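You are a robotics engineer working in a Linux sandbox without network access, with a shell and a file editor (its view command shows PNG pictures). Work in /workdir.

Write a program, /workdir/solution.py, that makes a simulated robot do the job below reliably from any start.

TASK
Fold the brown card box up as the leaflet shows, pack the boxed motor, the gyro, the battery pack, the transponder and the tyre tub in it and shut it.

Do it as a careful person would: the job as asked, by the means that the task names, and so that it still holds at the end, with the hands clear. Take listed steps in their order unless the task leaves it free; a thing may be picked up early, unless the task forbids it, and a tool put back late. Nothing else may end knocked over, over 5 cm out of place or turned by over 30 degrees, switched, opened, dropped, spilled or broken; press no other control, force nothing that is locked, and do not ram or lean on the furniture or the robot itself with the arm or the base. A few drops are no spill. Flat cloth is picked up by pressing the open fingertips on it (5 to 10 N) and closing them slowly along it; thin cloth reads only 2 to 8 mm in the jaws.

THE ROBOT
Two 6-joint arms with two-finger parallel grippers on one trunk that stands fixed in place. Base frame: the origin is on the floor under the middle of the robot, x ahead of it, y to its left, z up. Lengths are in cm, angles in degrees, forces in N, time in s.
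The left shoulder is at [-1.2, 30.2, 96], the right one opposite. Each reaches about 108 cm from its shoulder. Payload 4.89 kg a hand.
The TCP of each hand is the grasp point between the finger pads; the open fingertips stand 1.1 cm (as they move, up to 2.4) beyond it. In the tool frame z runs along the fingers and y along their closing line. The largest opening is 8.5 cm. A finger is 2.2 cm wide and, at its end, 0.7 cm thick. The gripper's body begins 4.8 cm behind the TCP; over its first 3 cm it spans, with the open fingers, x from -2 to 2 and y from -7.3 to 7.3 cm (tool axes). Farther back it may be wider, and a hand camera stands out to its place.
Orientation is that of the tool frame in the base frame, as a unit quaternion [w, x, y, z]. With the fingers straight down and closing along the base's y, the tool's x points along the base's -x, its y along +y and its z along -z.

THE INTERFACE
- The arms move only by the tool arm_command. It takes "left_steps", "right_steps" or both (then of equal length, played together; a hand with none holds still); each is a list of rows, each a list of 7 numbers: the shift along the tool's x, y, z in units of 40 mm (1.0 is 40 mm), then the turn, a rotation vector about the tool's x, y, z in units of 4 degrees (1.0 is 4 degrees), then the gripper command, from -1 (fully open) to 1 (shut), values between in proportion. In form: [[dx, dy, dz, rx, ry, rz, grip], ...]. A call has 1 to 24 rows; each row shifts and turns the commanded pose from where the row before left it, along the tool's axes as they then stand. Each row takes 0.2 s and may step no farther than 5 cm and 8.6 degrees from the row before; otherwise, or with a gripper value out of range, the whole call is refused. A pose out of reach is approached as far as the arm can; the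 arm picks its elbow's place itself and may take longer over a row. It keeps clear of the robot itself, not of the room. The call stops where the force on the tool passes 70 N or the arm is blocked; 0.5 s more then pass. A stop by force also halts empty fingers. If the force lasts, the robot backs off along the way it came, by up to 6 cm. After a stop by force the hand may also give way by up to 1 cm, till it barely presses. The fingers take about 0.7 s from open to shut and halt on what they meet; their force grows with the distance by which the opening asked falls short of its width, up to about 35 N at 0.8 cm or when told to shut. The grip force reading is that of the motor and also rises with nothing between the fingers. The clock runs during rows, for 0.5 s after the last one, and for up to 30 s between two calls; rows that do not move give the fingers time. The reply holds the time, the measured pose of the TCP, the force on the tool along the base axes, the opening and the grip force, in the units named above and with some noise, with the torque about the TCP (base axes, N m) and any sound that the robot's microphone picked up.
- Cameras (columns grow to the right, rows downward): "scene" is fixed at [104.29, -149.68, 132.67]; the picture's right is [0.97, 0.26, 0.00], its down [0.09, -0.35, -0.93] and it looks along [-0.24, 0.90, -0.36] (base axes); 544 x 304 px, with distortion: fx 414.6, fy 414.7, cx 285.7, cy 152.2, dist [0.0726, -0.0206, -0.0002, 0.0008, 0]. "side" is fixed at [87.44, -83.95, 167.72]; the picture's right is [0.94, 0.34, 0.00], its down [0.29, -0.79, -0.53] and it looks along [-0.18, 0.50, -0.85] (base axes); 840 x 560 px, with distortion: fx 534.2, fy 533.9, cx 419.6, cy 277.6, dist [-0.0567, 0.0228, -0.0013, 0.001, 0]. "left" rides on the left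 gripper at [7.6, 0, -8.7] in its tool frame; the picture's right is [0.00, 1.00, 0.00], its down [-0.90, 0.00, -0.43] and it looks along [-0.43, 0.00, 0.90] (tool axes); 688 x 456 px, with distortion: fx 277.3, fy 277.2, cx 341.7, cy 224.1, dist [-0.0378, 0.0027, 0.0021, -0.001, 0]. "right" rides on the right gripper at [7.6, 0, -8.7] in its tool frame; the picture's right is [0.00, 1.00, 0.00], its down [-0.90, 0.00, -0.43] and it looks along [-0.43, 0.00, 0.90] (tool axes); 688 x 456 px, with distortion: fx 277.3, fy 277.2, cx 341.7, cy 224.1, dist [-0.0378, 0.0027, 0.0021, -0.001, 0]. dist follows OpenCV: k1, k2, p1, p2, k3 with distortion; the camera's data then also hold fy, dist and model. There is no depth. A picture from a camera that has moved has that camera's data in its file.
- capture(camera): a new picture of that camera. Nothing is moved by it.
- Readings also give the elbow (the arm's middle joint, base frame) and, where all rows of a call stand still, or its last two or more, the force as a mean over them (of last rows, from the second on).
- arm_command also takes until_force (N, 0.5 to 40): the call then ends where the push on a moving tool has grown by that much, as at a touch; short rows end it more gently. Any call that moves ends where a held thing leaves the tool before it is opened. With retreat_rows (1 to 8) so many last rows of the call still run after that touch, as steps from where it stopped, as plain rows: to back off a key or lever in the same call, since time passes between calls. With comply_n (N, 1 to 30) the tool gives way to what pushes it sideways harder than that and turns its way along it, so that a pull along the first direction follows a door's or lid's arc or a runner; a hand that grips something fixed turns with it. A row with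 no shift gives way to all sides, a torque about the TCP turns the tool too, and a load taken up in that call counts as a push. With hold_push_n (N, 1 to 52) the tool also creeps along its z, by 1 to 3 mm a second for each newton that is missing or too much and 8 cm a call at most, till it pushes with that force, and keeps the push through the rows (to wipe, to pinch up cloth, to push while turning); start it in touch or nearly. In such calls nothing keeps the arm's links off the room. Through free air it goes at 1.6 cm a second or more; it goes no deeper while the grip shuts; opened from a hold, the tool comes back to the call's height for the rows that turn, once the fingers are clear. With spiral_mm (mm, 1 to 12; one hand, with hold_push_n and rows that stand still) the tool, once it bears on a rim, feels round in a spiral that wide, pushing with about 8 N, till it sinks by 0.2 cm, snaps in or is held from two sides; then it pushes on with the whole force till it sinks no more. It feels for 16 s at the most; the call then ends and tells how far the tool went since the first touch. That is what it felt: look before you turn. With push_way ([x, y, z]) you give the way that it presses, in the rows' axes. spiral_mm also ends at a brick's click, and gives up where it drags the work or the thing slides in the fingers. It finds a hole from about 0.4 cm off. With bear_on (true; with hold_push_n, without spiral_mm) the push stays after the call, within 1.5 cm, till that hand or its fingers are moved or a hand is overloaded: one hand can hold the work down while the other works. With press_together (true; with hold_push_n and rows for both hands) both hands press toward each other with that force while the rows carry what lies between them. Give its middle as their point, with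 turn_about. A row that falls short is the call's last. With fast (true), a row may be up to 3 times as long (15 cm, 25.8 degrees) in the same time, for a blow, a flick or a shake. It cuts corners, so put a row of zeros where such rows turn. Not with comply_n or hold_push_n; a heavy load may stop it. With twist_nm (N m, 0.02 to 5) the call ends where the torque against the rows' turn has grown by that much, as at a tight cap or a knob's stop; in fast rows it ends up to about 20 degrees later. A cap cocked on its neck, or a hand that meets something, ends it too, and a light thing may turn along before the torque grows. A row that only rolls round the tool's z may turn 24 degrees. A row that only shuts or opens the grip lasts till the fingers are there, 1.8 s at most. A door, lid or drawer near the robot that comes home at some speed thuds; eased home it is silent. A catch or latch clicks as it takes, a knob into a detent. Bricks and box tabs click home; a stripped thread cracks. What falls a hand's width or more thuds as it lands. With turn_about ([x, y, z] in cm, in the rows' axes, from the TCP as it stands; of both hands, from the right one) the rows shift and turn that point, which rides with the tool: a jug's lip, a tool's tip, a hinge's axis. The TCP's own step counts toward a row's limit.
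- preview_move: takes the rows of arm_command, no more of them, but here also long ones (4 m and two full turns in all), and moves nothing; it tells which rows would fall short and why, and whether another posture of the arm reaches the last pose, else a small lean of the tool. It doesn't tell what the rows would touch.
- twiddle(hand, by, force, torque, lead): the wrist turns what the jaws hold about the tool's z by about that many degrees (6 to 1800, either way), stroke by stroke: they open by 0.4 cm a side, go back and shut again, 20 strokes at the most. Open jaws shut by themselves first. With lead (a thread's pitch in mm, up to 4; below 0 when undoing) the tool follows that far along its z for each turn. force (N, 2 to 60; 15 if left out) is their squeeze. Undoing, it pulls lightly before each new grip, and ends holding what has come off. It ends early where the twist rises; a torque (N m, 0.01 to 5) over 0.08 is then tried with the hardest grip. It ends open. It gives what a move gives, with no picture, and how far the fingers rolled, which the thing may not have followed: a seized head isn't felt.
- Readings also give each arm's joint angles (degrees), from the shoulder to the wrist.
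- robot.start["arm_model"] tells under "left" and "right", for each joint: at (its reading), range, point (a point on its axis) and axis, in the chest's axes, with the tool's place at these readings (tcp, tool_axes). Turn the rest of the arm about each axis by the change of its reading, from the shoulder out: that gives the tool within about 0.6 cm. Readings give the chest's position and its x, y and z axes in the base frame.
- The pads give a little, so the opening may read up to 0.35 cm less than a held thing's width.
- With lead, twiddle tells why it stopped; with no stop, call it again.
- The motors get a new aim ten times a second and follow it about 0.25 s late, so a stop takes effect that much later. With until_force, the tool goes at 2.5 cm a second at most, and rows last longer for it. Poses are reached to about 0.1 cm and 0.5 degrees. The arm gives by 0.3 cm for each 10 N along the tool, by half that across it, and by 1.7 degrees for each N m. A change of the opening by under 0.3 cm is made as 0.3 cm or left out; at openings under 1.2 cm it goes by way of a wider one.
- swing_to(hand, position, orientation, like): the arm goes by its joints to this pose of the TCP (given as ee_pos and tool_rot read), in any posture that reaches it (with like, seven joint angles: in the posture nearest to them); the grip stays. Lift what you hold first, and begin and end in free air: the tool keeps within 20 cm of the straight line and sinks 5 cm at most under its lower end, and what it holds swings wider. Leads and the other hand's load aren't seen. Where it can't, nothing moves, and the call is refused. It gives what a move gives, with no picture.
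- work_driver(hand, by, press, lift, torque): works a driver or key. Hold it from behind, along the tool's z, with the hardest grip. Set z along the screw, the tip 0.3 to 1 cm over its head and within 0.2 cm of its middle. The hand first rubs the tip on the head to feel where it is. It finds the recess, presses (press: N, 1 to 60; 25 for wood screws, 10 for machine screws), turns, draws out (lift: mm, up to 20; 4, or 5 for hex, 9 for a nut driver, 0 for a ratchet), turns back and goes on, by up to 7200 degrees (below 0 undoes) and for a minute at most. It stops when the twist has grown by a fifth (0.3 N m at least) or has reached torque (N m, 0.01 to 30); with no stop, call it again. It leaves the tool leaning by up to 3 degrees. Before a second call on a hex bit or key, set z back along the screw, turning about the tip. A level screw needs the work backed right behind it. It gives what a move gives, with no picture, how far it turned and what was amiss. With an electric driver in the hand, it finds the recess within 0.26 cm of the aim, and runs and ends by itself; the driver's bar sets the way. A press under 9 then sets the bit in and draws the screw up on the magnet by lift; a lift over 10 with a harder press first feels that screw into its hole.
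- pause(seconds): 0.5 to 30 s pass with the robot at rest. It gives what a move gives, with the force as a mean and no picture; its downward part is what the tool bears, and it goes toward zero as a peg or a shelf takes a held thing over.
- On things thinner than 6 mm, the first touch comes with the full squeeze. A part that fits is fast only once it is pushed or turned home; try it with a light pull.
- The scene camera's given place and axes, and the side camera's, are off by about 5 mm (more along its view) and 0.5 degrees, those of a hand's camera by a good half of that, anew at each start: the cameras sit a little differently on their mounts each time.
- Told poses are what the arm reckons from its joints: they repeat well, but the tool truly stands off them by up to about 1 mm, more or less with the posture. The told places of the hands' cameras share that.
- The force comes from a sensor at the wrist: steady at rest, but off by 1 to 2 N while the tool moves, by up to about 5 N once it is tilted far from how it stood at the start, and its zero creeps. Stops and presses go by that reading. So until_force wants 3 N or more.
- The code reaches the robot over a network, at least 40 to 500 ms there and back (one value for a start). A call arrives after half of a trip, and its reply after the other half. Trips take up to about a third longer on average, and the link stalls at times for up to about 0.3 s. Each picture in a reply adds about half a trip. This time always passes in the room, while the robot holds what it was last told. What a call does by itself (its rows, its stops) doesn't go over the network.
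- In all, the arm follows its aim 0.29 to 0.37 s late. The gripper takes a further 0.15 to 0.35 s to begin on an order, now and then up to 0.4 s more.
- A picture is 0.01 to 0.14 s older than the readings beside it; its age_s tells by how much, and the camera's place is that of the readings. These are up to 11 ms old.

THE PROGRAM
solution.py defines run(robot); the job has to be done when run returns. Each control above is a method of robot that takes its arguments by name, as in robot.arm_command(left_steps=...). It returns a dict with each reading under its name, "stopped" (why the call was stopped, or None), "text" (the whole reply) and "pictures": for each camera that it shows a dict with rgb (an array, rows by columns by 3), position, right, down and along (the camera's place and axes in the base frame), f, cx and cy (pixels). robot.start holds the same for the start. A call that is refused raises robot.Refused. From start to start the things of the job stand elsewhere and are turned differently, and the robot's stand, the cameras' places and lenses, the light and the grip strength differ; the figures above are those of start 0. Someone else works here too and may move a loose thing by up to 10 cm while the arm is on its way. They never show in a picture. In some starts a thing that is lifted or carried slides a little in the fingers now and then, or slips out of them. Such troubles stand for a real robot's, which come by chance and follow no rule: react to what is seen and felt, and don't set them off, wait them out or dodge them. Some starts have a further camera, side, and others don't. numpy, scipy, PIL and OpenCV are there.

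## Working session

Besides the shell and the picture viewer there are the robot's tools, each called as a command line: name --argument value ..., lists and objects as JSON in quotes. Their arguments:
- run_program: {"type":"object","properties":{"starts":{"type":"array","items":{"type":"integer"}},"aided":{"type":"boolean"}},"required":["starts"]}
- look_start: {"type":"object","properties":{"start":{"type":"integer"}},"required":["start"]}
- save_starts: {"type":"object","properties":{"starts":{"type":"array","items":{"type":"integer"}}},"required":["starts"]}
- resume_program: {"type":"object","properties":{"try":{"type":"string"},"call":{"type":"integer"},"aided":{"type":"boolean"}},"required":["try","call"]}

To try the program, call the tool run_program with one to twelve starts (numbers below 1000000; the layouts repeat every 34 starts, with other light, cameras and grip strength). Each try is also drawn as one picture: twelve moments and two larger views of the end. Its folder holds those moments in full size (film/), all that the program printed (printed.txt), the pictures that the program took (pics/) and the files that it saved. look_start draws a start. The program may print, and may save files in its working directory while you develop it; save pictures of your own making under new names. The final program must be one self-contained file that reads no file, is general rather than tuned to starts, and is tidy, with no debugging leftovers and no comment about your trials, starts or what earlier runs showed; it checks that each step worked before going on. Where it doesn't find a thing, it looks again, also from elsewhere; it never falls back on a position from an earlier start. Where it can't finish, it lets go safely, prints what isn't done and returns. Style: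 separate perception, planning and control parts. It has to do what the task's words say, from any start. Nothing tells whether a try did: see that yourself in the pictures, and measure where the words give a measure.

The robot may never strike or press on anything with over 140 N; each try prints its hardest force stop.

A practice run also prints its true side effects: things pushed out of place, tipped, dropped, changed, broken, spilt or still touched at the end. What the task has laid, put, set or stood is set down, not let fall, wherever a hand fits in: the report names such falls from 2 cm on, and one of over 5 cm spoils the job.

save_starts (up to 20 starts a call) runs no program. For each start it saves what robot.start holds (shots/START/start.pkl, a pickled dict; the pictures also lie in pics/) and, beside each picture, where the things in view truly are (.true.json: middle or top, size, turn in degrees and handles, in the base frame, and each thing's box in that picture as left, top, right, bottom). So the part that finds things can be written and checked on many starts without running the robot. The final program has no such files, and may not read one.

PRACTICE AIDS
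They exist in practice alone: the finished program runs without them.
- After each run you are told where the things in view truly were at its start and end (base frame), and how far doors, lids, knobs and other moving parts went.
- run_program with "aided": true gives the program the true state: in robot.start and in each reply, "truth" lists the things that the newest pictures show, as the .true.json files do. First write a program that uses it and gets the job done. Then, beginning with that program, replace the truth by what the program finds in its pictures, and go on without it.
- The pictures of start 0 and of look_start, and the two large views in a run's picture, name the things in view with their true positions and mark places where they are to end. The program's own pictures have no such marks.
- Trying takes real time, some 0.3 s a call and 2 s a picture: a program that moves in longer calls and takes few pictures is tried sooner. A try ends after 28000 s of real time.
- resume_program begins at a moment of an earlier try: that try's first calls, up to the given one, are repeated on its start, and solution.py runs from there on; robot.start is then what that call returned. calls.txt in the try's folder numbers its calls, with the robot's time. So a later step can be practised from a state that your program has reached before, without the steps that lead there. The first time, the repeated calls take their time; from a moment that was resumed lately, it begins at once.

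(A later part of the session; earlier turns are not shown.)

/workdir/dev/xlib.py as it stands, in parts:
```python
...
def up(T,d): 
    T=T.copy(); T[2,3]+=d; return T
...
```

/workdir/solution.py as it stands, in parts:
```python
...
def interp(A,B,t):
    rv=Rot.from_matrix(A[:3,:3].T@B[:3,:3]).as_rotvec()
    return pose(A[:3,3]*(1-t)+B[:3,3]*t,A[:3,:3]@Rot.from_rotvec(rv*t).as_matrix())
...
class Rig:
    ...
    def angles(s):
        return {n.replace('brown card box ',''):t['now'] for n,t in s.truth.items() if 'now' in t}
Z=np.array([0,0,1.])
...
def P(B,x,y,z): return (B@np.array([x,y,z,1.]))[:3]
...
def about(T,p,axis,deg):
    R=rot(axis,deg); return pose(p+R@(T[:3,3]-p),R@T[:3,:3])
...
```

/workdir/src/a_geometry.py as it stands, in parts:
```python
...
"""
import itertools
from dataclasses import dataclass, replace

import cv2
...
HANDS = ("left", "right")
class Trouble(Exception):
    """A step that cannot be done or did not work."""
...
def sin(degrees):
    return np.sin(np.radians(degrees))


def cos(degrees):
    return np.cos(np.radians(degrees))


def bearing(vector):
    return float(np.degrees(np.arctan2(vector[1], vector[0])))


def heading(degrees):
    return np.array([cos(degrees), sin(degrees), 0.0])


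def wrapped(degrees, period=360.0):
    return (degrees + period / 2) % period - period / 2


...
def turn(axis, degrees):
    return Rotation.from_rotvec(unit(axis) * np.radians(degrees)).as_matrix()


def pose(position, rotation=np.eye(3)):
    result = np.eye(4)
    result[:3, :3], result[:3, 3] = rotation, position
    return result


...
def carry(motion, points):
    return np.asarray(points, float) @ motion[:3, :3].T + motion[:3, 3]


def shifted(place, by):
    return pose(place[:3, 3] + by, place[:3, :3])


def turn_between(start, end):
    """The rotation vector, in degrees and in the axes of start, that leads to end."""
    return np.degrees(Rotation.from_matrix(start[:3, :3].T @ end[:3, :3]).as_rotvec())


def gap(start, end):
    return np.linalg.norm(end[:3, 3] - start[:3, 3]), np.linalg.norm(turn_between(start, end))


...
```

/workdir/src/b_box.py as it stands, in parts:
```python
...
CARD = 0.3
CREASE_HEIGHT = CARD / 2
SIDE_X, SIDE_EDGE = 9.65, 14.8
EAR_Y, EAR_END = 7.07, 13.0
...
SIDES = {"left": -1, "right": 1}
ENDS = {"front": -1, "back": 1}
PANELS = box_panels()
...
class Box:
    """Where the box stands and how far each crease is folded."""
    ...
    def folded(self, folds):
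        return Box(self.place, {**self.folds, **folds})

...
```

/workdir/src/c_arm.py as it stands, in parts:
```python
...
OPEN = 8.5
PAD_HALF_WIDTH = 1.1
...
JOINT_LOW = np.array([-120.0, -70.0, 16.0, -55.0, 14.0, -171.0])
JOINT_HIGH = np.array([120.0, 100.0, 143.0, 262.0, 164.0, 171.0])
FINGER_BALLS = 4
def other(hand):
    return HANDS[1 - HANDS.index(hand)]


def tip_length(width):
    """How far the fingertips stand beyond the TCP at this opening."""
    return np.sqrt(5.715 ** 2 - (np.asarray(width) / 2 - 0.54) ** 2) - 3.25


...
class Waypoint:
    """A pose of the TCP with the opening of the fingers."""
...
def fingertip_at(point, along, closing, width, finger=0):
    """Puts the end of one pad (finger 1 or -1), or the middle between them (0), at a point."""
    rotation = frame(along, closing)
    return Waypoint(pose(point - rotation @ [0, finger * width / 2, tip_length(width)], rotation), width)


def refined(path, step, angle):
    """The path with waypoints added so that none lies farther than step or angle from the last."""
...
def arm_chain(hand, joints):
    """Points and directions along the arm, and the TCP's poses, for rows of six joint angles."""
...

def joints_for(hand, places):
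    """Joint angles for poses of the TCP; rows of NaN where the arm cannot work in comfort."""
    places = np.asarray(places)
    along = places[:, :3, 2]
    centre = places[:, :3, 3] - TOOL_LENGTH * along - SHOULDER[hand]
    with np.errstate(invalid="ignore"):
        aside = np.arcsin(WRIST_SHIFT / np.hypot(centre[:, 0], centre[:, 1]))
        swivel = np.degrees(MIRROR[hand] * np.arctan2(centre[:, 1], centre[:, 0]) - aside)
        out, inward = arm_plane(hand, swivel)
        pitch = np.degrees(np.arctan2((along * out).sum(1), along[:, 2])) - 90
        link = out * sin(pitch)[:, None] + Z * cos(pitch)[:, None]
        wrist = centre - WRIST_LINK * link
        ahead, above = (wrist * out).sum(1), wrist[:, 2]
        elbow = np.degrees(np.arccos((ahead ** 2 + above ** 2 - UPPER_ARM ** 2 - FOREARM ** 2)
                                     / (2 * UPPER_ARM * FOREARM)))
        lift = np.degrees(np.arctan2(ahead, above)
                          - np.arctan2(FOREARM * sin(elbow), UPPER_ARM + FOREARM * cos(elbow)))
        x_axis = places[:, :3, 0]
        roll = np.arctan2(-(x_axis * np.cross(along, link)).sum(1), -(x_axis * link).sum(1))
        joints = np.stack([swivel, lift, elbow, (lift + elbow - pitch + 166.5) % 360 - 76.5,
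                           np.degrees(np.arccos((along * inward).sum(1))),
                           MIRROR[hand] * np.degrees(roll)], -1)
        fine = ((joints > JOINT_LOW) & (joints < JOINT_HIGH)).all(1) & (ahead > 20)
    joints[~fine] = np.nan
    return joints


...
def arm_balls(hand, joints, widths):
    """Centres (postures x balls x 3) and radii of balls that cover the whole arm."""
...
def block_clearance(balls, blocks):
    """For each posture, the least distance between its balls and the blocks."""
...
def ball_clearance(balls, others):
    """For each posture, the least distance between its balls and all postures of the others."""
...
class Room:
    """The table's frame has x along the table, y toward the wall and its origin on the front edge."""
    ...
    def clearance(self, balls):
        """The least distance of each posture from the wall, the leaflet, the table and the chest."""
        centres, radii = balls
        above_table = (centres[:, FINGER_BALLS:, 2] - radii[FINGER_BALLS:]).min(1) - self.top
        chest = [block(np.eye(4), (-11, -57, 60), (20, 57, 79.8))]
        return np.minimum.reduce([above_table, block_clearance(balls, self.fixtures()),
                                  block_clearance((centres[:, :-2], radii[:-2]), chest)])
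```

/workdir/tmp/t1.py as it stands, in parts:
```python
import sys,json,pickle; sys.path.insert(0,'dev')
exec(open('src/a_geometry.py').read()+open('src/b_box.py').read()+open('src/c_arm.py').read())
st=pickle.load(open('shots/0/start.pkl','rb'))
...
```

View /workdir/tmp/a.png

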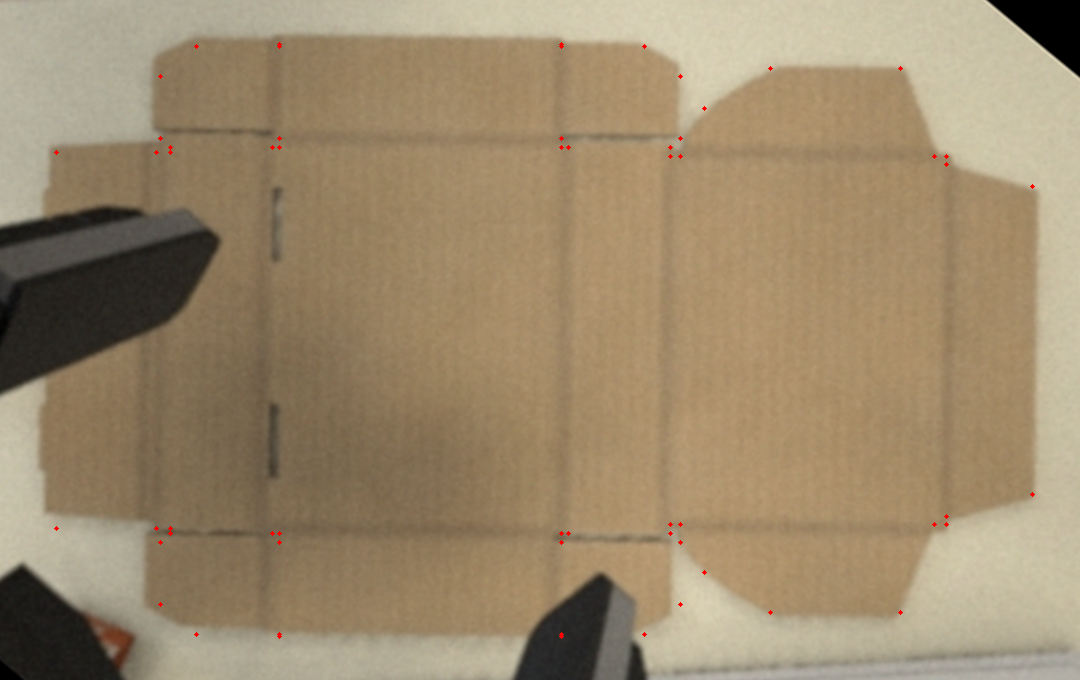

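```bash
cd /workdir/src
cat > f_planning.py <<'E'
# ======================================================================================
# Planning: which hand does what, and how it gets there
# ======================================================================================

ENOUGH_ROOM = 2.5
LEAST_ROOM = 0.6
HOLD_APPROACH = 9.0


@dataclass
class Sweep:
    """A path of one arm with the space that it takes."""
    hand: str
    path: list
    balls: tuple
    room: float


def sweep_of(room, hand, path, step=2.5, angle=12.0):
    """The sweep of a path, or None if the arm cannot follow it."""
    fine = refined(path, step, angle)
    joints = joints_for(hand, [point.place for point in fine])
    if np.isnan(joints).any() or (len(fine) > 1 and np.abs(np.diff(joints, axis=0)).max() > 60):
        return None
    balls = arm_balls(hand, joints, [point.width for point in fine])
    return Sweep(hand, path, balls, room.clearance(balls).min())


def thinned(balls, spacing=2.0):
    """The postures that differ from the last kept one by more than spacing."""
    centres, radii = balls
    kept = [centres[0]]
    for posture in centres[1:]:
        if all(np.abs(posture - earlier).max() > spacing for earlier in kept):
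            kept.append(posture)
    return np.array(kept), radii + spacing / 4


def hold_candidates(box, spots):
    """Shut fingers standing on spots of the card, leaning every way, and what each lean costs."""
    points, costs = [], []
    leans = [(0, way) for way in (0, 45)] + list(itertools.product((18, 32, 45), range(0, 360, 30)))
    for (x, y), (lean, way), roll in itertools.product(spots, leans, (0, 90, 180, 270)):
        along = -Z * cos(lean) - heading(way) * sin(lean)
        closing = turn(along, roll) @ heading(way + 90)
        corner = (0.7 if roll % 180 else PAD_HALF_WIDTH) * sin(lean)
        points.append(fingertip_at(np.array([x, y, CARD + corner]), along, closing, 0.0).moved(box.place))
        costs.append(lean / 90 + (0.3 * lean / 45 if roll % 180 else 0) + 0.04 * np.hypot(*np.subtract((x, y), np.mean(spots, 0))))
    return points, np.array(costs)


def hold_room(room, hand, points, blocks, work):
    """The clearance of each holding pose, on the card and above it, from all that is about."""
    least = np.full(len(points), -np.inf)
    places = np.array([point.place for point in points])
    raised = places.copy()
    raised[:, 2, 3] += HOLD_APPROACH
    low, high = joints_for(hand, places), joints_for(hand, raised)
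    fine = np.flatnonzero(np.abs(low - high).max(1) < 40)
    if len(fine):
        balls = arm_balls(hand, low[fine], 0.0)
        least[fine] = np.minimum.reduce([room.clearance(balls), room.clearance(arm_balls(hand, high[fine], 0.0)),
                                         block_clearance(balls, blocks) + 1.0])
        fine = fine[least[fine] > LEAST_ROOM]
    if len(fine):
        least[fine] = np.minimum(least[fine], ball_clearance(arm_balls(hand, low[fine], 0.0), thinned(work.balls)))
    return least


def plan_held_work(room, box, paths, spots, blocks, hold):
    """Picks one of the paths, the hand for it, and the place where the other hand holds the card down.

    hold is the (hand, waypoint) that holds already, or None; it is kept where it leaves room.
    """
    works = [sweep_of(room, hand, path) for path in paths for hand in HANDS]
    works = sorted((work for work in works if work and work.room > LEAST_ROOM), key=lambda work: -work.room)
    for work in works:
        if hold and hold[0] != work.hand and min(
                work.room, hold_room(room, hold[0], [hold[1]], blocks, work)[0]) > ENOUGH_ROOM - 1:
            return work, hold[1]
    points, costs = hold_candidates(box, spots)
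    best = (-np.inf, None, None)
    for work in works:
        least = hold_room(room, other(work.hand), points, blocks, work)
        scores = np.where(least > LEAST_ROOM, 2 * np.minimum(least, min(work.room, ENOUGH_ROOM)) - costs, -np.inf)
        if scores.max() > best[0]:
            best = (scores.max(), work, points[scores.argmax()])
    if best[1] is None:
        raise Trouble("the two hands have no room for this fold")
    return best[1:]


def plan_travel(room, hand, start, goal, blocks, other_balls):
    """A path through free air from one waypoint to another, or None."""
    ends = joints_for(hand, [start.place, goal.place], slack=8.0)
    if np.isnan(ends).any():
        return None
    widths = (start.width, goal.width)

    def free_room(joints):
        least = np.inf
        for width in set(widths):
            balls = arm_balls(hand, joints, width)
            least = np.minimum.reduce([np.broadcast_to(least, len(joints)), room.clearance(balls),
                                       block_clearance(balls, blocks), ball_clearance(balls, other_balls)])
        return least

    def leg(first, last):
        return np.linspace(first, last, 2 + int((np.abs(last - first) * (1, 1, 1, 0.5, 0.5, 0.3)).max() / 1.5))

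    at_ends = free_room(ends) - 0.15

    def is_free(joints):
        away = np.abs(joints[:, None] - ends).max(2)
        return (free_room(joints) >= np.minimum(ENOUGH_ROOM, (at_ends + 0.04 * away).min(1))).all()

    def routes():
        yield []
        for rise in (6, 12, 20, 30):
            tops = joints_for(hand, [shifted(point.place, rise * Z) for point in (start, goal)])
            yield from ([tops[0]], [tops[1]], list(tops))
        random = np.random.default_rng(0)
        for spread in np.repeat((12, 25, 40), 60):
            detours = ends + (0, -spread / 2, 0, 0, 0, 0) + random.normal(size=(2, 6)) * spread * (1, 0.7, 0.7, 1, 0.7, 1)
            detours = np.clip(detours, JOINT_LOW + 3, JOINT_HIGH - 8)
            yield from ([detours.mean(0)], list(detours))

    for between in routes():
        stops = [ends[0], *between, ends[1]]
        if np.isnan(stops).any() or (between and free_room(np.array(between)).min() < ENOUGH_ROOM):
            continue
        joints = np.concatenate([leg(first, last) for first, last in zip(stops, stops[1:])])
        places = arm_chain(hand, joints)[-1]
        if not np.isnan(joints_for(hand, places, slack=8.0)).any() and is_free(joints):
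            path = [start]
            for place in places[:-1]:
                length, turned = gap(path[-1].place, place)
                if length > 2.4 or turned > 4.5:
                    path.append(Waypoint(place, goal.width))
            return path[1:] + [goal]
    return None


def rest_places(room, hand, work):
    """Poses for a hand that is not needed, clear of the other's work, the best first."""
    joints = np.array([(swivel, lift, elbow, lift + elbow, 90, 0) for swivel in range(-70, 50, 10)
                       for lift, elbow in ((-25, 120), (-15, 105), (0, 90), (-25, 105), (-35, 125))], float)
    balls = arm_balls(hand, joints, OPEN)
    least = np.minimum(np.minimum(room.clearance(balls) * 3, 30), ball_clearance(balls, thinned(work, 4.0)))
    places = arm_chain(hand, joints)[-1]
    return [Waypoint(places[index], OPEN) for index in np.argsort(-least)[:6] if least[index] > ENOUGH_ROOM]


E
python3 - <<'E'
s=open('c_arm.py').read()
s=s.replace("def joints_for(hand, places):","def joints_for(hand, places, slack=0.0):")
s=s.replace("fine = ((joints > JOINT_LOW) & (joints < JOINT_HIGH)).all(1) & (ahead > 20)","fine = ((joints > JOINT_LOW - slack) & (joints < JOINT_HIGH + slack)).all(1) & (ahead > 20 - slack / 4)")
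open('c_arm.py','w').write(s)
E
cat > e_strokes.py <<'E'
# ======================================================================================
# Planning: the strokes that fold the card, in the box's frame
# ======================================================================================

RAMP = 6.0
FREE_HEIGHT = 10.0


class Crease:
    """The upright plane across a crease, with coordinates (out from the crease, up from the table)."""

    def __init__(self, hinge, outward, length, station=0.0):
        self.outward, self.length = outward, length
        self.origin = hinge * (1, 1, 0) + station * np.abs(np.cross(outward, Z))

    def face(self, angle, radius):
        """The point of the panel's outer face at this radius."""
        return np.array([radius * cos(angle) + CREASE_HEIGHT * sin(angle),
                         CREASE_HEIGHT * (1 - cos(angle)) + radius * sin(angle)])

    def pad(self, point, lean=RAMP, width=OPEN):
        """The end of the outer finger's pad at a point, with the hand leaning outward."""
        return fingertip_at(self.origin + point[0] * self.outward + point[1] * Z,
                            -Z * cos(lean) - self.outward * sin(lean), self.outward, width, finger=1)

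    def lift(self, press=0.45, to=48.0):
        """The pad, pressed on the edge that lies on the table, takes it up by friction."""
        path = [self.pad(self.face(angle, self.length - press)) for angle in np.linspace(0, to, 9)]
        return path + [self.pad(self.face(angle, self.length + 0.9)) for angle in (to - 10, to / 2)]

    def push_over(self, to, overlap=1.4, width=4.0):
        """The pad gets behind the raised edge, pushes the panel over and lets it spring back."""
        def behind(angle, ahead=0.2):
            if angle < 90 - RAMP:
                point = self.face(angle, self.length) - overlap * np.array([sin(RAMP), cos(RAMP)]) - (ahead, 0)
                return self.pad((point[0], max(point[1], 0.3)))
            return self.pad(self.face(angle, self.length - overlap), width=np.interp(angle, (90, 120), (OPEN, width)))

        over = [behind(angle) for angle in np.linspace(10, to, int(to / 8))]
        back = [replace(behind(angle), width=width) if False else behind(angle) for angle in np.linspace(to, 60, 6)[1:]]
        clear = self.pad(self.face(55, self.length + 1.0))
        return [behind(10, -0.8), *over, *back, clear]


def ear_stroke(side, end, to=163.0):
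    """One finger backs the side while the other sweeps the ear round and pinches it to the side."""
    sign, way = SIDES[side], ENDS[end]
    reach, height = 3.8, 3.2
    apex = np.array([sign * (SIDE_X + 0.25), way * EAR_Y, height])

    def jaws(angle, off=0.0, wider=0.0):
        half = (180 - angle) / 2
        inside = -sign * X * sin(half) - way * Y * cos(half)
        depth = reach * cos(half) - PAD_HALF_WIDTH - CREASE_HEIGHT * sin(half) - off
        return fingertip_at(apex + depth * inside, -Z, np.cross(Z, inside),
                            min(OPEN, 2 * reach * sin(half) + CARD * cos(half) + wider))

    start = jaws(0, off=2.6)
    sweep = [jaws(angle) for angle in np.linspace(0, to, 17)]
    back = [jaws(angle) for angle in (135, 110)] + [jaws(90, off=0.6, wider=2.5)]
    return [start.shifted((FREE_HEIGHT - height) * Z), start, *sweep, *back, back[-1].shifted((FREE_HEIGHT - height) * Z)]


E
cat > g_control.py <<'E'
# ======================================================================================
# Control
# ======================================================================================

HOLD_FORCE = 24.0
STIFFNESS = 22.0


class Arms:
    """Moves the arms along waypoints and keeps track of what they were told."""

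    def __init__(self, robot):
        self.robot = robot
        self.readings = dict(robot.start)
        self.aim = {hand: Waypoint(self.place(hand), min(OPEN, self.width(hand))) for hand in HANDS}

    def place(self, hand):
        w, x, y, z = self.readings[f"{hand}_tool_rot"]
        return pose(self.readings[f"{hand}_ee_pos"], Rotation.from_quat([x, y, z, w]).as_matrix())

    def width(self, hand):
        return self.readings[f"{hand}_width"]

    def force(self, hand):
        return np.array(self.readings[f"{hand}_force"], float)

    def balls(self, hand):
        angles = self.readings[f"{hand}_joint angles"]
        return arm_balls(hand, np.array([[*angles[:2], *angles[3:]]], float), self.aim[hand].width)

    def look(self, camera):
        reply = self.robot.capture(camera=camera)
        self.readings.update(reply)
        return reply["pictures"][camera]

    @staticmethod
    def row(start, end):
        shift = start.place[:3, :3].T @ (end.place[:3, 3] - start.place[:3, 3]) / 4
        return [*map(float, shift), *map(float, turn_between(start.place, end.place) / 4),
                float(np.clip(1 - 2 * end.width / OPEN, -1, 1))]

    def follow(self, hand, path, step=4.5, angle=8.0, wait=0, until=None):
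        """Follows the path and waits so many rows; with until, returns whether it ended at a touch."""
        path = refined([self.aim[hand], *path], step, angle) + [path[-1]] * wait
        options = {"until_force": until} if until else {}
        for first in range(0, len(path) - 1, 24):
            part = path[first:first + 25]
            reply = self.robot.arm_command(
                **{f"{hand}_steps": [self.row(start, end) for start, end in zip(part, part[1:])]}, **options)
            self.readings.update(reply)
            self.aim[hand] = part[-1]
            if reply["stopped"] or "out of reach" in reply["text"]:
                self.aim[hand] = Waypoint(self.place(hand), part[-1].width)
                if until and reply["stopped"]:
                    return True
                raise Trouble(f"the {hand} arm was stopped: {reply['stopped'] or 'out of reach'}")
        return False

    def settle(self, hand):
        """In free air: takes out what the hand stands off its aim, and returns the force that it reads."""
        aim = self.aim[hand]
        self.aim[hand] = Waypoint(self.place(hand), aim.width)
        self.follow(hand, [aim], wait=2)
        return self.force(hand)

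    def grip(self, hand, width, wait=3):
        self.follow(hand, [Waypoint(self.aim[hand].place, width)], wait=wait)

    def press(self, hand, way, force, unloaded, most=1.8):
        """Moves the aim along way till the hand pushes with this force."""
        moved = 0.0
        for _ in range(5):
            missing = force + np.dot(self.force(hand) - unloaded, way)
            if abs(missing) < 0.15 * force + 1:
                return True
            further = min(missing / STIFFNESS, most - moved)
            moved += further
            self.follow(hand, [self.aim[hand].shifted(further * way)], step=0.3, wait=3)
        return False


class Hands:
    """Brings the hands to their work without touching anything on the way."""

    def __init__(self, arms, room):
        self.arms, self.room = arms, room
        self.hold = None

    def try_travel(self, hand, goal, blocks):
        path = plan_travel(self.room, hand, self.arms.aim[hand], goal, blocks, self.arms.balls(other(hand)))
        if path:
            self.arms.follow(hand, path)
        return path is not None

    def make_way(self, hand, work, blocks):
        """Takes a hand that is not needed out of the space that the other will work in."""
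        if self.hold and self.hold[0] == hand:
            self.let_go()
        if not any(self.try_travel(hand, place, blocks) for place in rest_places(self.room, hand, work)):
            raise Trouble(f"the {hand} arm cannot make way")

    def travel(self, hand, goal, blocks):
        if self.hold and self.hold[0] == hand:
            self.let_go()
        if not self.try_travel(hand, goal, blocks):
            self.make_way(other(hand), sweep_of(self.room, hand, [goal]).balls, blocks)
            if not self.try_travel(hand, goal, blocks):
                raise Trouble(f"no free way for the {hand} arm")

    def let_go(self):
        if self.hold:
            hand, point = self.hold
            self.arms.follow(hand, [point.shifted(0.5 * Z)], step=0.5)
            self.arms.follow(hand, [point.shifted(HOLD_APPROACH * Z)], step=2.5)
            self.hold = None

    def take_hold(self, hand, point):
        self.arms.follow(hand, [point.shifted(0.8 * Z)], step=2.5, wait=2)
        unloaded = self.arms.settle(hand)
        self.hold = (hand, point)
        self.arms.follow(hand, [point.shifted(-0.5 * Z)], step=0.3, wait=3)
        if not self.arms.press(hand, -Z, HOLD_FORCE, unloaded):
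            raise Trouble("the holding hand does not bear on the card")

    def prepare(self, box, paths, spots, blocks, about):
        """Holds the card down and brings the other hand to the start of one of the paths."""
        placed = [[point.moved(box.place) for point in path] for path in paths]
        placed += [[point.rolled() for point in path] for path in placed]
        on_spots = self.hold and np.linalg.norm(
            carry(np.linalg.inv(box.place) @ self.hold[1].place, tip_length(0) * Z)[:2] - spots, axis=1).min() < 1.5
        work, point = plan_held_work(self.room, box, placed, spots, blocks, self.hold if on_spots else None)
        holder = other(work.hand)
        if not (self.hold and point is self.hold[1]):
            self.let_go()
            above = point.shifted(HOLD_APPROACH * Z)
            way_down = sweep_of(self.room, holder, [above, point]).balls
            if ball_clearance(self.arms.balls(work.hand), way_down).min() < 2 * ENOUGH_ROOM:
                self.make_way(work.hand, way_down, about)
            self.travel(holder, above, about)
            self.take_hold(holder, point)
        if not self.try_travel(work.hand, work.path[0], about):
            raise Trouble(f"no free way for the {work.hand} arm")
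        index = next(number for number, path in enumerate(placed) if path is work.path)
        return work.hand, index % len(paths), index >= len(paths)


E
cat > /workdir/dev/dbg.py <<'E'
np.set_printoptions(precision=2, suppress=True, linewidth=200)
TRUTH={}
def note(arms):
    for t in arms.readings.get('truth') or []: TRUTH[t['name']]=t
def angles(arms):
    return {t['name'].replace('brown card box ',''):round(t['now']) for t in arms.readings.get('truth') or [] if 'now' in t}
def snap(arms,cam='side',tag=''):
    arms.look(cam); note(arms); b=TRUTH['brown card box']
    print('  >>',tag,angles(arms),b['centre'],b['yaw'],b['tilt'])
def st(arms,box,h,tag=''):
    M=np.linalg.inv(box.place)@arms.place(h); E=box.place[:3,:3].T@(arms.place(h)[:3,3]-arms.aim[h].place[:3,3])
    print(f"{tag} {h} tip{M[:3,3]+M[:3,2]*tip_length(min(8.5,arms.width(h)))} err{E} F{(box.place[:3,:3].T@arms.force(h)).round(1)} w{arms.width(h)}")
def room45(d=0,lu=70):
    T=pose(heading(45)*(14.5+d)+74*Z,turn(Z,-45))
    return Room(T,T@pose([lu,35.7,0]))
FLOOR=[(x,y) for x in(-5,0,5) for y in(-3.5,0,3.5)]
LID=[(x,y) for x in(-4,0,4) for y in(16,19,22)]
def placer(box,rolled):
    return lambda path:[(p.rolled() if rolled else p).moved(box.place) for p in path]
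def edge_fold(hands,box,cr,name,to,spots,press=8.0,stroke2=None,states=None,log=True):
    arms=hands.arms
    top=cr.pad((cr.length+1,FREE_HEIGHT)); low=cr.pad((cr.length+0.8,0.7))
    push=stroke2 or cr.push_over(to)
    path=[top,low,*cr.lift(),*push,push[-1].shifted(6*Z)]
    blocks=sum((box.folded(f).blocks(without=('floor','lid','back')) for f in (states or [{name:a} for a in(0,90,to)])),[])
    hand,_,rolled=hands.prepare(box,[path],spots,blocks,box.blocks())
    st(arms,box,other(hand),'hold'); P=placer(box,rolled); out=box.place[:3,:3]@cr.outward
    arms.follow(hand,P([low]),step=2.5,wait=2); f0=arms.settle(hand)
    arms.follow(hand,P([cr.pad((cr.length+0.6,-0.06))]),step=.3,wait=3); st(arms,box,hand,'down')
    t=arms.follow(hand,P([cr.pad((cr.length-0.7,-0.03))]),step=.08,until=press); st(arms,box,hand,f'edge {t}')
    here=np.dot(arms.aim[hand].place[:3,3]-P([cr.pad((cr.length,0))])[0].place[:3,3],out); print('edge at',round(here,2))
    lift=[p.shifted((here+0.1)*out) for p in P(cr.lift(0.4))]
    lift[0]=lift[0].shifted(.25*out); lift[1]=lift[1].shifted(.1*out)
    arms.follow(hand,lift[1:5],step=.3,wait=2); st(arms,box,hand,'lift24')
    arms.follow(hand,lift[5:9],step=.3,wait=2); st(arms,box,hand,'lift48')
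    arms.follow(hand,lift[9:],step=1); push=P(push)
    if log: snap(arms,hand,'lifted')
    n=len(push)-6
    arms.follow(hand,push[:n//2],step=.6,wait=2); st(arms,box,hand,'half')
    arms.follow(hand,push[n//2:n],step=.6,wait=2); st(arms,box,hand,'over')
    if log: snap(arms,'side','over')
    arms.follow(hand,push[n:]+[push[-1].shifted(6*Z)],step=1.2)
    if log: snap(arms,hand,'rest')
    return hand
E
cat > /workdir/dev/mk.sh <<'E'
#!/bin/bash
cd /workdir; cat src/a_geometry.py src/b_box.py src/c_arm.py src/e_strokes.py src/f_planning.py src/g_control.py dev/dbg.py "$@" > solution.py
E
cat > /workdir/dev/e5.py <<'E'
def run(robot):
    arms=Arms(robot); hands=Hands(arms,room45()); note(arms)
    box=Box(pose([64.4,-18.5,74],turn(Z,44.3)),{})
    snap(arms)
    for side in('left','right'):
        p=PANELS[side]
        edge_fold(hands,box,Crease(p.hinge,p.outward,SIDE_EDGE-SIDE_X),side,140,FLOOR)
        box=box.folded({side:76})
E
cd /workdir; dev/mk.sh dev/e5.py; sed -n 28,36p runs/017_start0/calls.txt; cat runs/017_start0/printed.txt | head -20; cat runs/004_start0/printed.txt | tail -5
```

```text
28 58.0 s arm_command
29 61.6 s arm_command
30 62.9 s arm_command
31 63.0 s capture
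32 63.2 s capture
33 65.4 s arm_command
34 68.1 s arm_command
35 70.0 s arm_command
36 71.0 s arm_command
free right tip[-11.38  -1.98   3.46] F[ 0.   -0.28  0.  ] w8.51 
 left tip[4.96 1.97 0.72] F[-2.66  9.3  27.4 ] w0.0 
    right tip[-10.32  -2.12   0.51] F[-11.21  -2.89   0.4 ] w8.58 
8 right tip[-10.21  -2.1    1.19] F[-9.36 -4.   -1.4 ] w8.58 
   >> {'left side': 8.3} [64.6, -18.4, 74.1] 44.0 0
12 right tip[-10.14  -2.11   1.53] F[-10.43  -3.1   -1.2 ] w8.58 
   >> {'left side': 11.9} [64.6, -18.4, 74.1] 44.0 0
16 right tip[-10.02  -2.09   1.9 ] F[-9.36 -3.3  -1.4 ] w8.58 
   >> {'left side': 16.2} [64.6, -18.4, 74.1] 44.0 0
20 right tip[-9.88 -2.09  2.29] F[-10.63  -3.74  -0.3 ] w8.58 
   >> {'left side': 21.2} [64.6, -18.4, 74.1] 44.0 0
25 right tip[-9.71 -2.08  2.72] F[-9.3 -2.8 -0.2] w8.58 
   >> {'left side': 26.2} [64.6, -18.4, 74.1] 44.0 0
30 right tip[-9.48 -2.09  3.08] F[-8.72 -4.07  0.4 ] w8.58 
   >> {'left side': 30.9} [64.6, -18.4, 74.1] 44.0 0
36 right tip[-9.16 -2.1   3.57] F[-8.39 -1.87  1.6 ] w8.58 
   >> {'left side': 37.4} [64.6, -18.4, 74.1] 44.0 0
44 right tip[-8.67 -2.07  4.15] F[-5.21 -1.9   1.2 ] w8.58 
   >> {'left side': 45.4} [64.6, -18.4, 74.1] 44.0 0
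   >> {'left side': 18.5} [64.6, -18.4, 74.1] 44.0 0
t=55.1 right cmd[ 78.33 -31.44  75.25] err[-0.07 -0.    0.21] 0.3deg F[-0.9  0.   6. ] w8.58 stop=None
t=58.0 right cmd[ 66.74 -21.37  75.25] err[ 0.09 -0.04  0.18] 0.7deg F[ 1.8 -2.8  7.2] w8.58 stop=None
t=61.6 right cmd[ 55.15 -11.31  75.25] err[0.1  0.01 0.16] 0.6deg F[ 2.8 -2.4  7.6] w8.58 stop=None
t=62.9 right cmd[ 55.15 -11.31  85.25] err[-0.02  0.07 -0.19] 0.6deg F[-0.1  0.3  0.1] w8.51 stop=None
{'name': 'brown card box', 'centre': [64.4, -18.5, 74.2], 'size': [19.3, 14.8, 0.3], 'yaw': 44.0, 'tilt': 0, 'foot_top_z': [74.0, 74.3]} [ 57.28 -13.44  74.  ]
```

```bash
cd /workdir; cat > dev/fake.py <<'E'
import sys,pickle,time,numpy as np
from scipy.spatial.transform import Rotation as Rot
def load(path='/workdir/solution.py'):
    import types
    m=types.ModuleType('sol'); sys.modules['sol']=m; exec(compile(open(path).read(),path,'exec'),m.__dict__); return m
class Fake:
    class Refused(Exception): pass
    def __init__(s,m,start):
        s.m=m; s.start=pickle.load(open(f'/workdir/shots/{start}/start.pkl','rb')); s.t=0; s.calls=0
        s.T={h:m.pose(s.start[h+'_ee_pos'],Rot.from_quat(np.roll(s.start[h+'_tool_rot'],-1)).as_matrix()) for h in m.HANDS}
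        s.w={h:8.5 for h in m.HANDS}; s.start['truth']=s.truth=[dict(name='brown card box',centre=0,yaw=0,tilt=0)]
    def rep(s,stopped=None):
        r=dict(stopped=stopped,text='',clock=s.t,truth=s.truth)
        for h,T in s.T.items():
            q=s.m.joints_for(h,[T],slack=12)[0]; assert not np.isnan(q).any(),(h,T)
            tip=T[2,3]+T[2,2]*s.m.tip_length(s.w[h])
            r.update({h+'_ee_pos':T[:3,3].copy(),h+'_tool_rot':np.roll(Rot.from_matrix(T[:3,:3]).as_quat(),1),h+'_width':s.w[h],
              h+'_force':[0,0,max(0,74.7-tip)*24 if s.w[h]<.1 else 0],h+'_joint angles':[*q[:2],0,*q[2:]],h+'_grasp_force':0})
        return r
    def arm_command(s,left_steps=None,right_steps=None,until_force=None,**kw):
        s.calls+=1
        for h,rows in(('left',left_steps),('right',right_steps)):
            if not rows: continue
            assert len(rows)<=24
            for r in rows:
                r=np.array(r); assert np.linalg.norm(r[:3])*4<=5 and np.linalg.norm(r[3:6])*4<=8.6,r
                s.T[h]=s.T[h]@s.m.pose(r[:3]*4,Rot.from_rotvec(np.radians(r[3:6]*4)).as_matrix()); s.w[h]=(1-r[6])*4.25
            n=len(rows)
        s.t+=.2*n+.8
        return s.rep('touch' if until_force else None)
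    def capture(s,camera): return dict(text='',pictures={camera:None},truth=s.truth)
if __name__=='__main__':
    m=load(); f=Fake(m,int(sys.argv[1])); t=time.time(); m.run(f); print('sim',f.t,'calls',f.calls,'cpu',time.time()-t)
E
python3 dev/fake.py 0
```

```text
  >>  {} 0 0 0
hold left tip[ 5.   -0.   -0.36] err[0. 0. 0.] F[ 0.   0.  25.5] w0.0
down right tip[-11.17  -0.     0.38] err[0. 0. 0.] F[0. 0. 0.] w8.5
edge True right tip[-9.87 -0.    0.41] err[0. 0. 0.] F[0. 0. 0.] w8.5
edge at -0.7
lift24 right tip[-9.22 -0.    2.39] err[0. 0. 0.] F[0. 0. 0.] w8.5
lift48 right tip[-8.11 -0.    4.02] err[0. 0. 0.] F[0. 0. 0.] w8.5
  >> lifted {} 0 0 0
half right tip[-7.24 -0.    3.88] err[0. 0. 0.] F[0. 0. 0.] w8.5
over right tip[-4.88 -0.    2.88] err[0. 0. 0.] F[0. 0. 0.] w4.0
  >> over {} 0 0 0
  >> rest {} 0 0 0Traceback (most recent call last):
  File "/workdir/dev/fake.py", line 33, in <module>
    m=load(); f=Fake(m,int(sys.argv[1])); t=time.time(); m.run(f); print('sim',f.t,'calls',f.calls,'cpu',time.time()-t)
                                                         ~~~~~^^^
  File "/workdir/solution.py", line 795, in run
    edge_fold(hands,box,Crease(p.hinge,p.outward,SIDE_EDGE-SIDE_X),side,140,FLOOR)
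    ~~~~~~~~~^^^^^^^^^^^^^^^^^^^^^^^^^^^^^^^^^^^^^^^^^^^^^^^^^^^^^^^^^^^^^^^^^^^^^
  File "/workdir/solution.py", line 770, in edge_fold
    hand,_,rolled=hands.prepare(box,[path],spots,blocks,box.blocks())
                  ~~~~~~~~~~~~~^^^^^^^^^^^^^^^^^^^^^^^^^^^^^^^^^^^^^^
  File "/workdir/solution.py", line 729, in prepare
    work, point = plan_held_work(self.room, box, placed, spots, blocks, self.hold if on_spots else None)
                  ~~~~~~~~~~~~~~^^^^^^^^^^^^^^^^^^^^^^^^^^^^^^^^^^^^^^^^^^^^^^^^^^^^^^^^^^^^^^^^^^^^^^^^
  File "/workdir/solution.py", line 534, in plan_held_work
    raise Trouble("the two hands have no room for this fold")
sol.Trouble: the two hands have no room for this fold
```

```bash
cd /workdir/src
python3 - <<'E'
s=open('e_strokes.py').read()
s=s.replace("back = [replace(behind(angle), width=width) if False else behind(angle) for angle","back = [behind(angle) for angle")
s+='''FRONT_CREASE = Crease(PANELS["front"].hinge, -Y, TOP_Y - WALL_Y)
ROLL_CREASE = Crease(np.array([0, -(TOP_Y + INNER_Y) / 2, 0]), -Y, INNER_END - (TOP_Y + INNER_Y) / 2)


def inner_wall_point(front, roll, radius):
    """A point of the inner wall's outer face in the front crease's plane; roll is both upper creases together."""
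    def direction(angle):
        return np.array([cos(angle), sin(angle)])

    crease = (TOP_Y - WALL_Y) * direction(front) + (INNER_Y - TOP_Y) * direction(front + roll / 2)
    return crease + FRONT_CREASE.face(front + roll, radius)


def raise_front_stroke(overlap=1.4):
    """The pad gets behind the inner wall's raised edge and curls the whole front up."""
    length = INNER_END - INNER_Y

    def behind(front, roll, ahead=0.2):
        if front + roll < 90 - RAMP:
            point = inner_wall_point(front, roll, length) - overlap * np.array([sin(RAMP), cos(RAMP)]) - (ahead, 0)
            return FRONT_CREASE.pad((point[0], max(point[1], 0.3)))
        return FRONT_CREASE.pad(inner_wall_point(front, roll, length - overlap),
                                width=np.interp(front + roll, (100, 150), (OPEN, 4.0)))

    stages = [(0, 10), (3, 16), (6, 23), (11, 30), (16, 36), (23, 42), (30, 48), (36, 52), (43, 56), (50, 60),
              (60, 66), (70, 72), (78, 78), (85, 86), (88, 96), (88, 106)]
    back = [behind(*stage) for stage in ((80, 82), (65, 68), (50, 56), (40, 46), (30, 40))]
    return [behind(0, 10, -0.8), *(behind(*stage) for stage in stages), *back, back[-1].shifted(-1.5 * Y)]


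def roll_over_stroke():
    """One finger stands the front wall up, the other turns the inner wall over the ears; both pinch it home."""
    wall = TOP_Y - WALL_Y

    def jaws(roll, wider=0.0):
        outer = FRONT_CREASE.face(90, wall - np.interp(roll, (70, 165), (1.3, 3.2)))
        span = inner_wall_point(90, roll, np.interp(roll, (120, 180), (3.7, 3.2))) - outer
        return FRONT_CREASE.pad(outer, np.degrees(np.arctan2(span[1], -span[0])), min(OPEN, np.linalg.norm(span) + wider))

    lean = 52.0
    stand_up = [FRONT_CREASE.pad(FRONT_CREASE.face(angle, wall - 1.3), lean) for angle in np.linspace(22, 90, 8)]
    start = FRONT_CREASE.pad((wall + 3.5, 2.2), lean)
    return [start.shifted(5 * Z - 3 * Y), start, *stand_up, jaws(45, 1.5), *(jaws(roll) for roll in range(50, 181, 10))]


'''
open('e_strokes.py','w').write(s)
E
cat > /workdir/dev/feas.py <<'E'
import sys,time; sys.path.insert(0,'/workdir/dev')
from fake import *
m=load(); globals().update(m.__dict__)
def edge_path(cr,to,push=None):
    push=push or cr.push_over(to)
    return [cr.pad((cr.length+1,FREE_HEIGHT)),cr.pad((cr.length+.8,.7)),*cr.lift(),*push,push[-1].shifted(6*Z)]
def steps():
    f={}
    for s in SIDES:
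        p=PANELS[s]; yield s,[edge_path(Crease(p.hinge,p.outward,5.15,y),140) for y in(0,)],FLOOR,[{**f,s:a} for a in(0,90,140)]; f[s]=76
    for e in ENDS:
        for s in SIDES:
            n=f'{s} {e} ear'; yield n,[ear_stroke(s,e)],FLOOR,[{**f,s:88,n:a} for a in(0,90,130,163)]; f[n]=88
    yield 'raise',[edge_path(ROLL_CREASE,0,raise_front_stroke())],FLOOR,[{**f,'front':88,'top':53,'inner':53}]
    yield 'roll',[roll_over_stroke()],FLOOR,[{**f,'front':90,'top':a,'inner':a} for a in(25,45,70,90)]
    f.update(front=90,top=90,inner=90,left=90,right=90)
    for n,L,s in(('left wing',4.4,21),('right wing',4.4,21),('flap',4.3,0)):
        p=PANELS[n]; yield n,[edge_path(Crease(p.hinge*((1,0,1) if s else 1),p.outward,L,s),160)],LID,[{**f,n:a} for a in(0,90,160)]; f[n]=88
def check(stand,d,u,v,yaw):
    T=pose(heading(90-stand)*(14.5+d)+74*Z,turn(Z,-stand)); room=Room(T,T@pose([70,35.7,0]))
    box=Box(T@pose([u,v,0],turn(Z,90+yaw)),{}); out=[]
    for n,paths,spots,states in steps():
        placed=[[p.moved(box.place) for p in path] for path in paths]; placed+=[[p.rolled() for p in path] for path in placed]
        blocks=sum((box.folded(f).blocks(without=('floor','lid','back')) for f in states),[])
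        try:
            w,p=plan_held_work(room,box,placed,spots,blocks,None)
            out.append(f"{w.hand[0].upper()}{min(w.room,hold_room(room,other(w.hand),[p],blocks,w)[0],9.9):.1f}")
        except Trouble: out.append(' -- ')
    print(stand,d,u,v,yaw,' '.join(out),flush=True)
if __name__=='__main__' or 1:
    t=time.time()
    for a in eval(sys.argv[1]): check(*a)
    print(time.time()-t)
E
cd /workdir; dev/mk.sh dev/e5.py; python3 dev/feas.py "[(45,0,u,v,0) for u in(50,58,66,74) for v in(9,12)]"
```

```text
45 0 50 9 0 R2.8 R2.5 R2.9 L2.7 L2.8 L2.9 R1.1 R0.8 L2.8 L2.6 L1.9
45 0 50 12 0 R2.8 L2.4 R2.9 L3.3 R2.9 L2.9 R1.1 R0.8 R2.5 L2.6 R1.9
45 0 58 9 0 R2.8 R2.5 R2.9 L3.3 R2.9 L2.9 R1.1 R0.8 L2.8 L2.6 R1.9
45 0 58 12 0 R2.8 R2.5 R2.9 R3.2 R2.9 L2.9 R1.1 R0.8 R2.5 L2.6 R1.9
45 0 66 9 0 R2.5 R2.5 R3.4 R3.2 R3.3 L2.9 R1.1 R0.8 L2.8 L2.6 R1.9
45 0 66 12 0 R2.8 R2.5 R3.4 R3.2 R3.3 L2.9 R1.1 R0.8 R2.8 L2.6 R1.9
45 0 74 9 0 R2.8 R2.5 R2.5 R3.2 R2.4 R1.1 R1.1  --  R2.8 L2.6 R1.9
45 0 74 12 0 R2.8 R2.5 R2.5 R3.2 R2.4 R1.1 R1.1  --  R2.8 L2.6 R1.9
41.64497685432434
```

```bash
cd /workdir; python3 - <<'E'
s=open('src/c_arm.py').read()
s=s.replace("above_table = (centres[:, FINGER_BALLS:, 2] - radii[FINGER_BALLS:]).min(1) - self.top","above_table = 3 * ((centres[:, FINGER_BALLS:, 2] - radii[FINGER_BALLS:]).min(1) - self.top)")
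open('src/c_arm.py','w').write(s)
E
cat >> dev/dbg.py <<'E'
def true_box(arms,folds={},cam='side'):
    arms.look(cam); note(arms); b=TRUTH['brown card box']; c=np.array(b['centre'],float); c[2]=74; yaw=b['yaw']; ds=[]
    for t in arms.readings['truth']:
        loc={'back wall':(0,7.4),'left side':(-9.65,0),'right side':(9.65,0),'front wall':(0,-7.4)}.get(t['name'][15:])
        if loc: ds.append(np.clip(wrapped(bearing(np.array(t['pivot'])-c)-bearing(loc)-yaw),-.5,.5))
    if ds: yaw+=np.mean(ds)
    print('  box',c,round(yaw,1),angles(arms))
    return Box(pose(c,turn(Z,yaw)),dict(folds))
def drag(hands,box,goal,force,step,at=(0,2),hand='right'):
    arms=hands.arms
    p=fingertip_at(np.array([*at,CARD]),-Z,X,OPEN)
    opts=[sweep_of(hands.room,hand,[q.moved(box.place).shifted(8*Z),q.moved(box.place),q.moved(goal)]) for q in(p,p.rolled())]
    w=max((o for o in opts if o),key=lambda o:o.room); a,b,c=w.path
    hands.travel(hand,a,box.blocks())
    arms.follow(hand,[b.shifted(.6*Z)],step=2.5,wait=2); f0=arms.settle(hand)
    arms.follow(hand,[b.shifted(-.2*Z)],step=.3,wait=3); arms.press(hand,-Z,force,f0); st(arms,box,hand,'drag')
    c=c.shifted((arms.aim[hand].place[2,3]-c.place[2,3])*Z)
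    arms.follow(hand,[c],step=step,wait=2); st(arms,box,hand,'drag')
    arms.follow(hand,[c.shifted(8*Z)],step=2.5)
E
cat > dev/e5.py <<'E'
def run(robot):
    arms=Arms(robot); room=room45(); hands=Hands(arms,room); note(arms)
    box=Box(pose([64.4,-18.5,74],turn(Z,44.3)),{})
    goal=room.table@pose([62,11.5,0],turn(Z,90))
    print('goal',goal[:3,3])
    drag(hands,box,goal,14,2.5); box=true_box(arms)
    for side in('left','right'):
        p=PANELS[side]
        edge_fold(hands,box,Crease(p.hinge,p.outward,SIDE_EDGE-SIDE_X),side,140,FLOOR)
        box=true_box(arms,{**box.folds,side:76})
E
dev/mk.sh dev/e5.py
```

```text
(no output)
```

resume_program --try "017_start0" --call 30 --aided true

```text
start 0: the program crashed; ended at 74 s after 7 calls; force stops 0; side effects: parcel good tag was dropped, not set down; picture: runs/020_start0/film.png
truly, at the start (base frame, cm): brown card box middle [80.3, -33.7, 74.1], turned 41.0 degrees; boxed motor middle [106.7, -54.8, 75.2], turned 19.0 degrees; brown card box inside top [80.2, -33.6, 74.3], turned 41.0 degrees; gyro middle [102.7, -35.6, 75.0], turned 107.0 degrees; battery pack middle [97.3, -52.7, 75.2], turned 117.0 degrees; transponder middle [43.2, 2.0, 75.0], turned 131.0 degrees; tyre tub middle [45.0, -9.5, 75.1], turned 168.0 degrees; brown card box lid flap middle [61.7, -12.1, 74.1], turned to 0.0 degrees (shut 90.0, open 0.0); brown card box lid middle [67.6, -19.0, 74.1], turned to 0.0 degrees (shut 90.0, open 0.0); brown card box right lid wing middle [75.9, -11.5, 74.1], turned to 0.0 degrees (shut 90.0, open 0.0); brown card box left lid wing middle [59.0, -26.0, 74.1], turned to 0.0 degrees (shut 90.0, open 0.0); card box leaflet middle [89.8, -9.1, 88.5], turned -45.0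 degrees; brown card box back wall middle [73.8, -26.1, 74.1], turned to -0.0 degrees (shut 90.0, open 0.0); brown card box left back ear middle [64.6, -34.1, 74.1], turned to 0.0 degrees (shut 90.0, open 0.0); brown card box right back ear middle [83.1, -18.2, 74.1], turned to 0.0 degrees (shut 90.0, open 0.0); brown card box left side middle [71.0, -41.7, 74.1], turned to 0.0 degrees (shut 90.0, open 0.0)
truly, at the end (base frame, cm): brown card box middle [62.8, -23.7, 74.2], turned 42.0 degrees; boxed motor middle [106.7, -54.8, 75.2], turned 19.0 degrees; brown card box inside top [62.7, -23.5, 74.3], turned 42.0 degrees; gyro middle [102.7, -35.6, 75.0], turned 107.0 degrees; battery pack middle [97.3, -52.7, 75.2], turned 117.0 degrees; transponder middle [56.2, 20.2, 75.0], turned 134.0 degrees; tyre tub middle [61.4, 10.1, 75.1], turned 166.0 degrees; brown card box back wall middle [56.2, -16.2, 74.2], turned to -0.0 degrees (shut 90.0, open 0.0); brown card box left side middle [53.7, -31.8, 74.2], turned to 0.4 degrees (shut 90.0, open 0.0); brown card box front wall middle [69.5, -31.1, 74.2], turned to 0.1 degrees (shut 90.0, open 0.0); brown card box left back ear middle [47.1, -24.4, 74.2], turned to 0.3 degrees (shut 90.0, open 0.0); brown card box wall top middle [71.4, -33.2, 74.2], turned to 0.0 degrees (shut 90.0, open 0.0); brown card box right side middle [71.9, -15.5, 74.2], turned to 0.5 degrees (shut 90.0, open 0.0); brown card box left front ear middle [60.4, -39.2, 74.2], turned to 0.3 degrees (shut 90.0, open 0.0); brown card box right back ear middle [65.3, -8.1, 74.2], turned to 0.3 degrees (shut 90.0, open 0.0); brown card box inner wall middle [73.3, -35.4, 74.2], turned to 0.0 degrees (shut 90.0, open 0.0)
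truly, parts that move: brown card box lid flap turns from 90 (shut) to 0 (open) degrees: 0 at the start, 0 to 0 on the way, 0 at the end; brown card box lid turns from 90 (shut) to 0 (open) degrees: 0 at the start, 0 to 0.1 on the way, 0 at the end; brown card box right lid wing turns from 90 (shut) to 0 (open) degrees: 0 at the start, 0 to 0.4 on the way, 0.4 at the end; brown card box left lid wing turns from 90 (shut) to 0 (open) degrees: 0 at the start, 0 to 0.6 on the way, 0.6 at the end; brown card box back wall turns from 90 (shut) to 0 (open) degrees: -0 at the start, -0.1 to -0 on the way, -0 at the end; brown card box left back ear turns from 90 (shut) to 0 (open) degrees: 0 at the start, 0 to 0.4 on the way, 0.3 at the end; brown card box right back ear turns from 90 (shut) to 0 (open) degrees: 0 at the start, 0 to 0.3 on the way, 0.3 at the end; brown card box left side turns from 90 (shut) to 0 (open) degrees: 0 at the start, 0 to 0.4 on the way, 0.4 at the end
goal [ 62.23 -25.46  74.  ]
drag right tip[0.02 1.99 0.33] err[ 0.01 -0.01  0.55] F[-3.4  1.5 14.7] w8.58
drag right tip[-6.22 -1.45  0.27] err[0.2  0.   0.49] F[ 3.1  3.1 11.2] w8.64
Traceback (most recent call last):
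  File "solution.py", line 858, in run
    drag(hands,box,goal,14,2.5); box=true_box(arms)
    ~~~~^^^^^^^^^^^^^^^^^^^^^^^
  File "solution.py", line 852, in drag
    arms.follow(hand,[c.shifted(8*Z)],step=2.5)
    ~~~~~~~~~~~^^^^^^^^^^^^^^^^^^^^^^^^^^^^^^^^
  File "solution.py", line 699, in follow
    raise Trouble(f"the {hand} arm was stopped: {reply['stopped'] or 'out of reach'}")
<run_path>.Trouble: the right arm was stopped: stopped in row 3 (right hand): the held thing left the tool; the commanded pose is now the measured one
```

```bash
cd /workdir; python3 - <<'E'
s=open('src/g_control.py').read()
a=s.index("    def follow(self"); b=s.index("    def settle(")
s=s[:a]+'''    def follow(self, hand, path, step=4.5, angle=8.0, wait=0, until=None):
        """Follows the path and waits so many rows; with until, returns whether it ended at a touch."""
        ahead = refined([self.aim[hand], *path], step, angle)[1:] + [path[-1]] * wait
        options = {"until_force": until} if until else {}
        while ahead:
            part, ahead = [self.aim[hand], *ahead[:24]], ahead[24:]
            reply = self.robot.arm_command(
                **{f"{hand}_steps": [self.row(start, end) for start, end in zip(part, part[1:])]}, **options)
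            self.readings.update(reply)
            self.aim[hand] = part[-1]
            stopped = reply["stopped"] or ("out of reach" if "out of reach" in reply["text"] else "")
            if not stopped:
                continue
            row = re.search(r"row (\\d+)", stopped)
            last = min(int(row.group(1)), len(part) - 1) if row else len(part) - 1
            self.aim[hand] = Waypoint(self.place(hand), part[last].width)
            if "left the tool" in stopped:
                ahead = refined([self.aim[hand], part[last]], step, angle)[1:] + part[last + 1:] + ahead
            elif until:
                return True
            else:
                raise Trouble(f"the {hand} arm was stopped: {stopped}")
        return False

'''+s[b:]
open('src/g_control.py','w').write(s)
s=open('src/a_geometry.py').read()
s=s.replace("import itertools\n","import itertools\nimport re\n")
open('src/a_geometry.py','w').write(s)
E
cat > dev/e5.py <<'E'
def run(robot):
    arms=Arms(robot); room=room45(); hands=Hands(arms,room); note(arms)
    arms.follow('right',[arms.aim['right'].shifted(6*Z)])
    box=true_box(arms)
    for side in('left','right'):
        p=PANELS[side]
        edge_fold(hands,box,Crease(p.hinge,p.outward,SIDE_EDGE-SIDE_X),side,140,FLOOR)
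        box=true_box(arms,{**box.folds,side:76})
E
dev/mk.sh dev/e5.py; tail -3 runs/020_start0/calls.txt
```

```text
35 71.0 s arm_command
36 72.8 s arm_command
37 73.8 s arm_command
```

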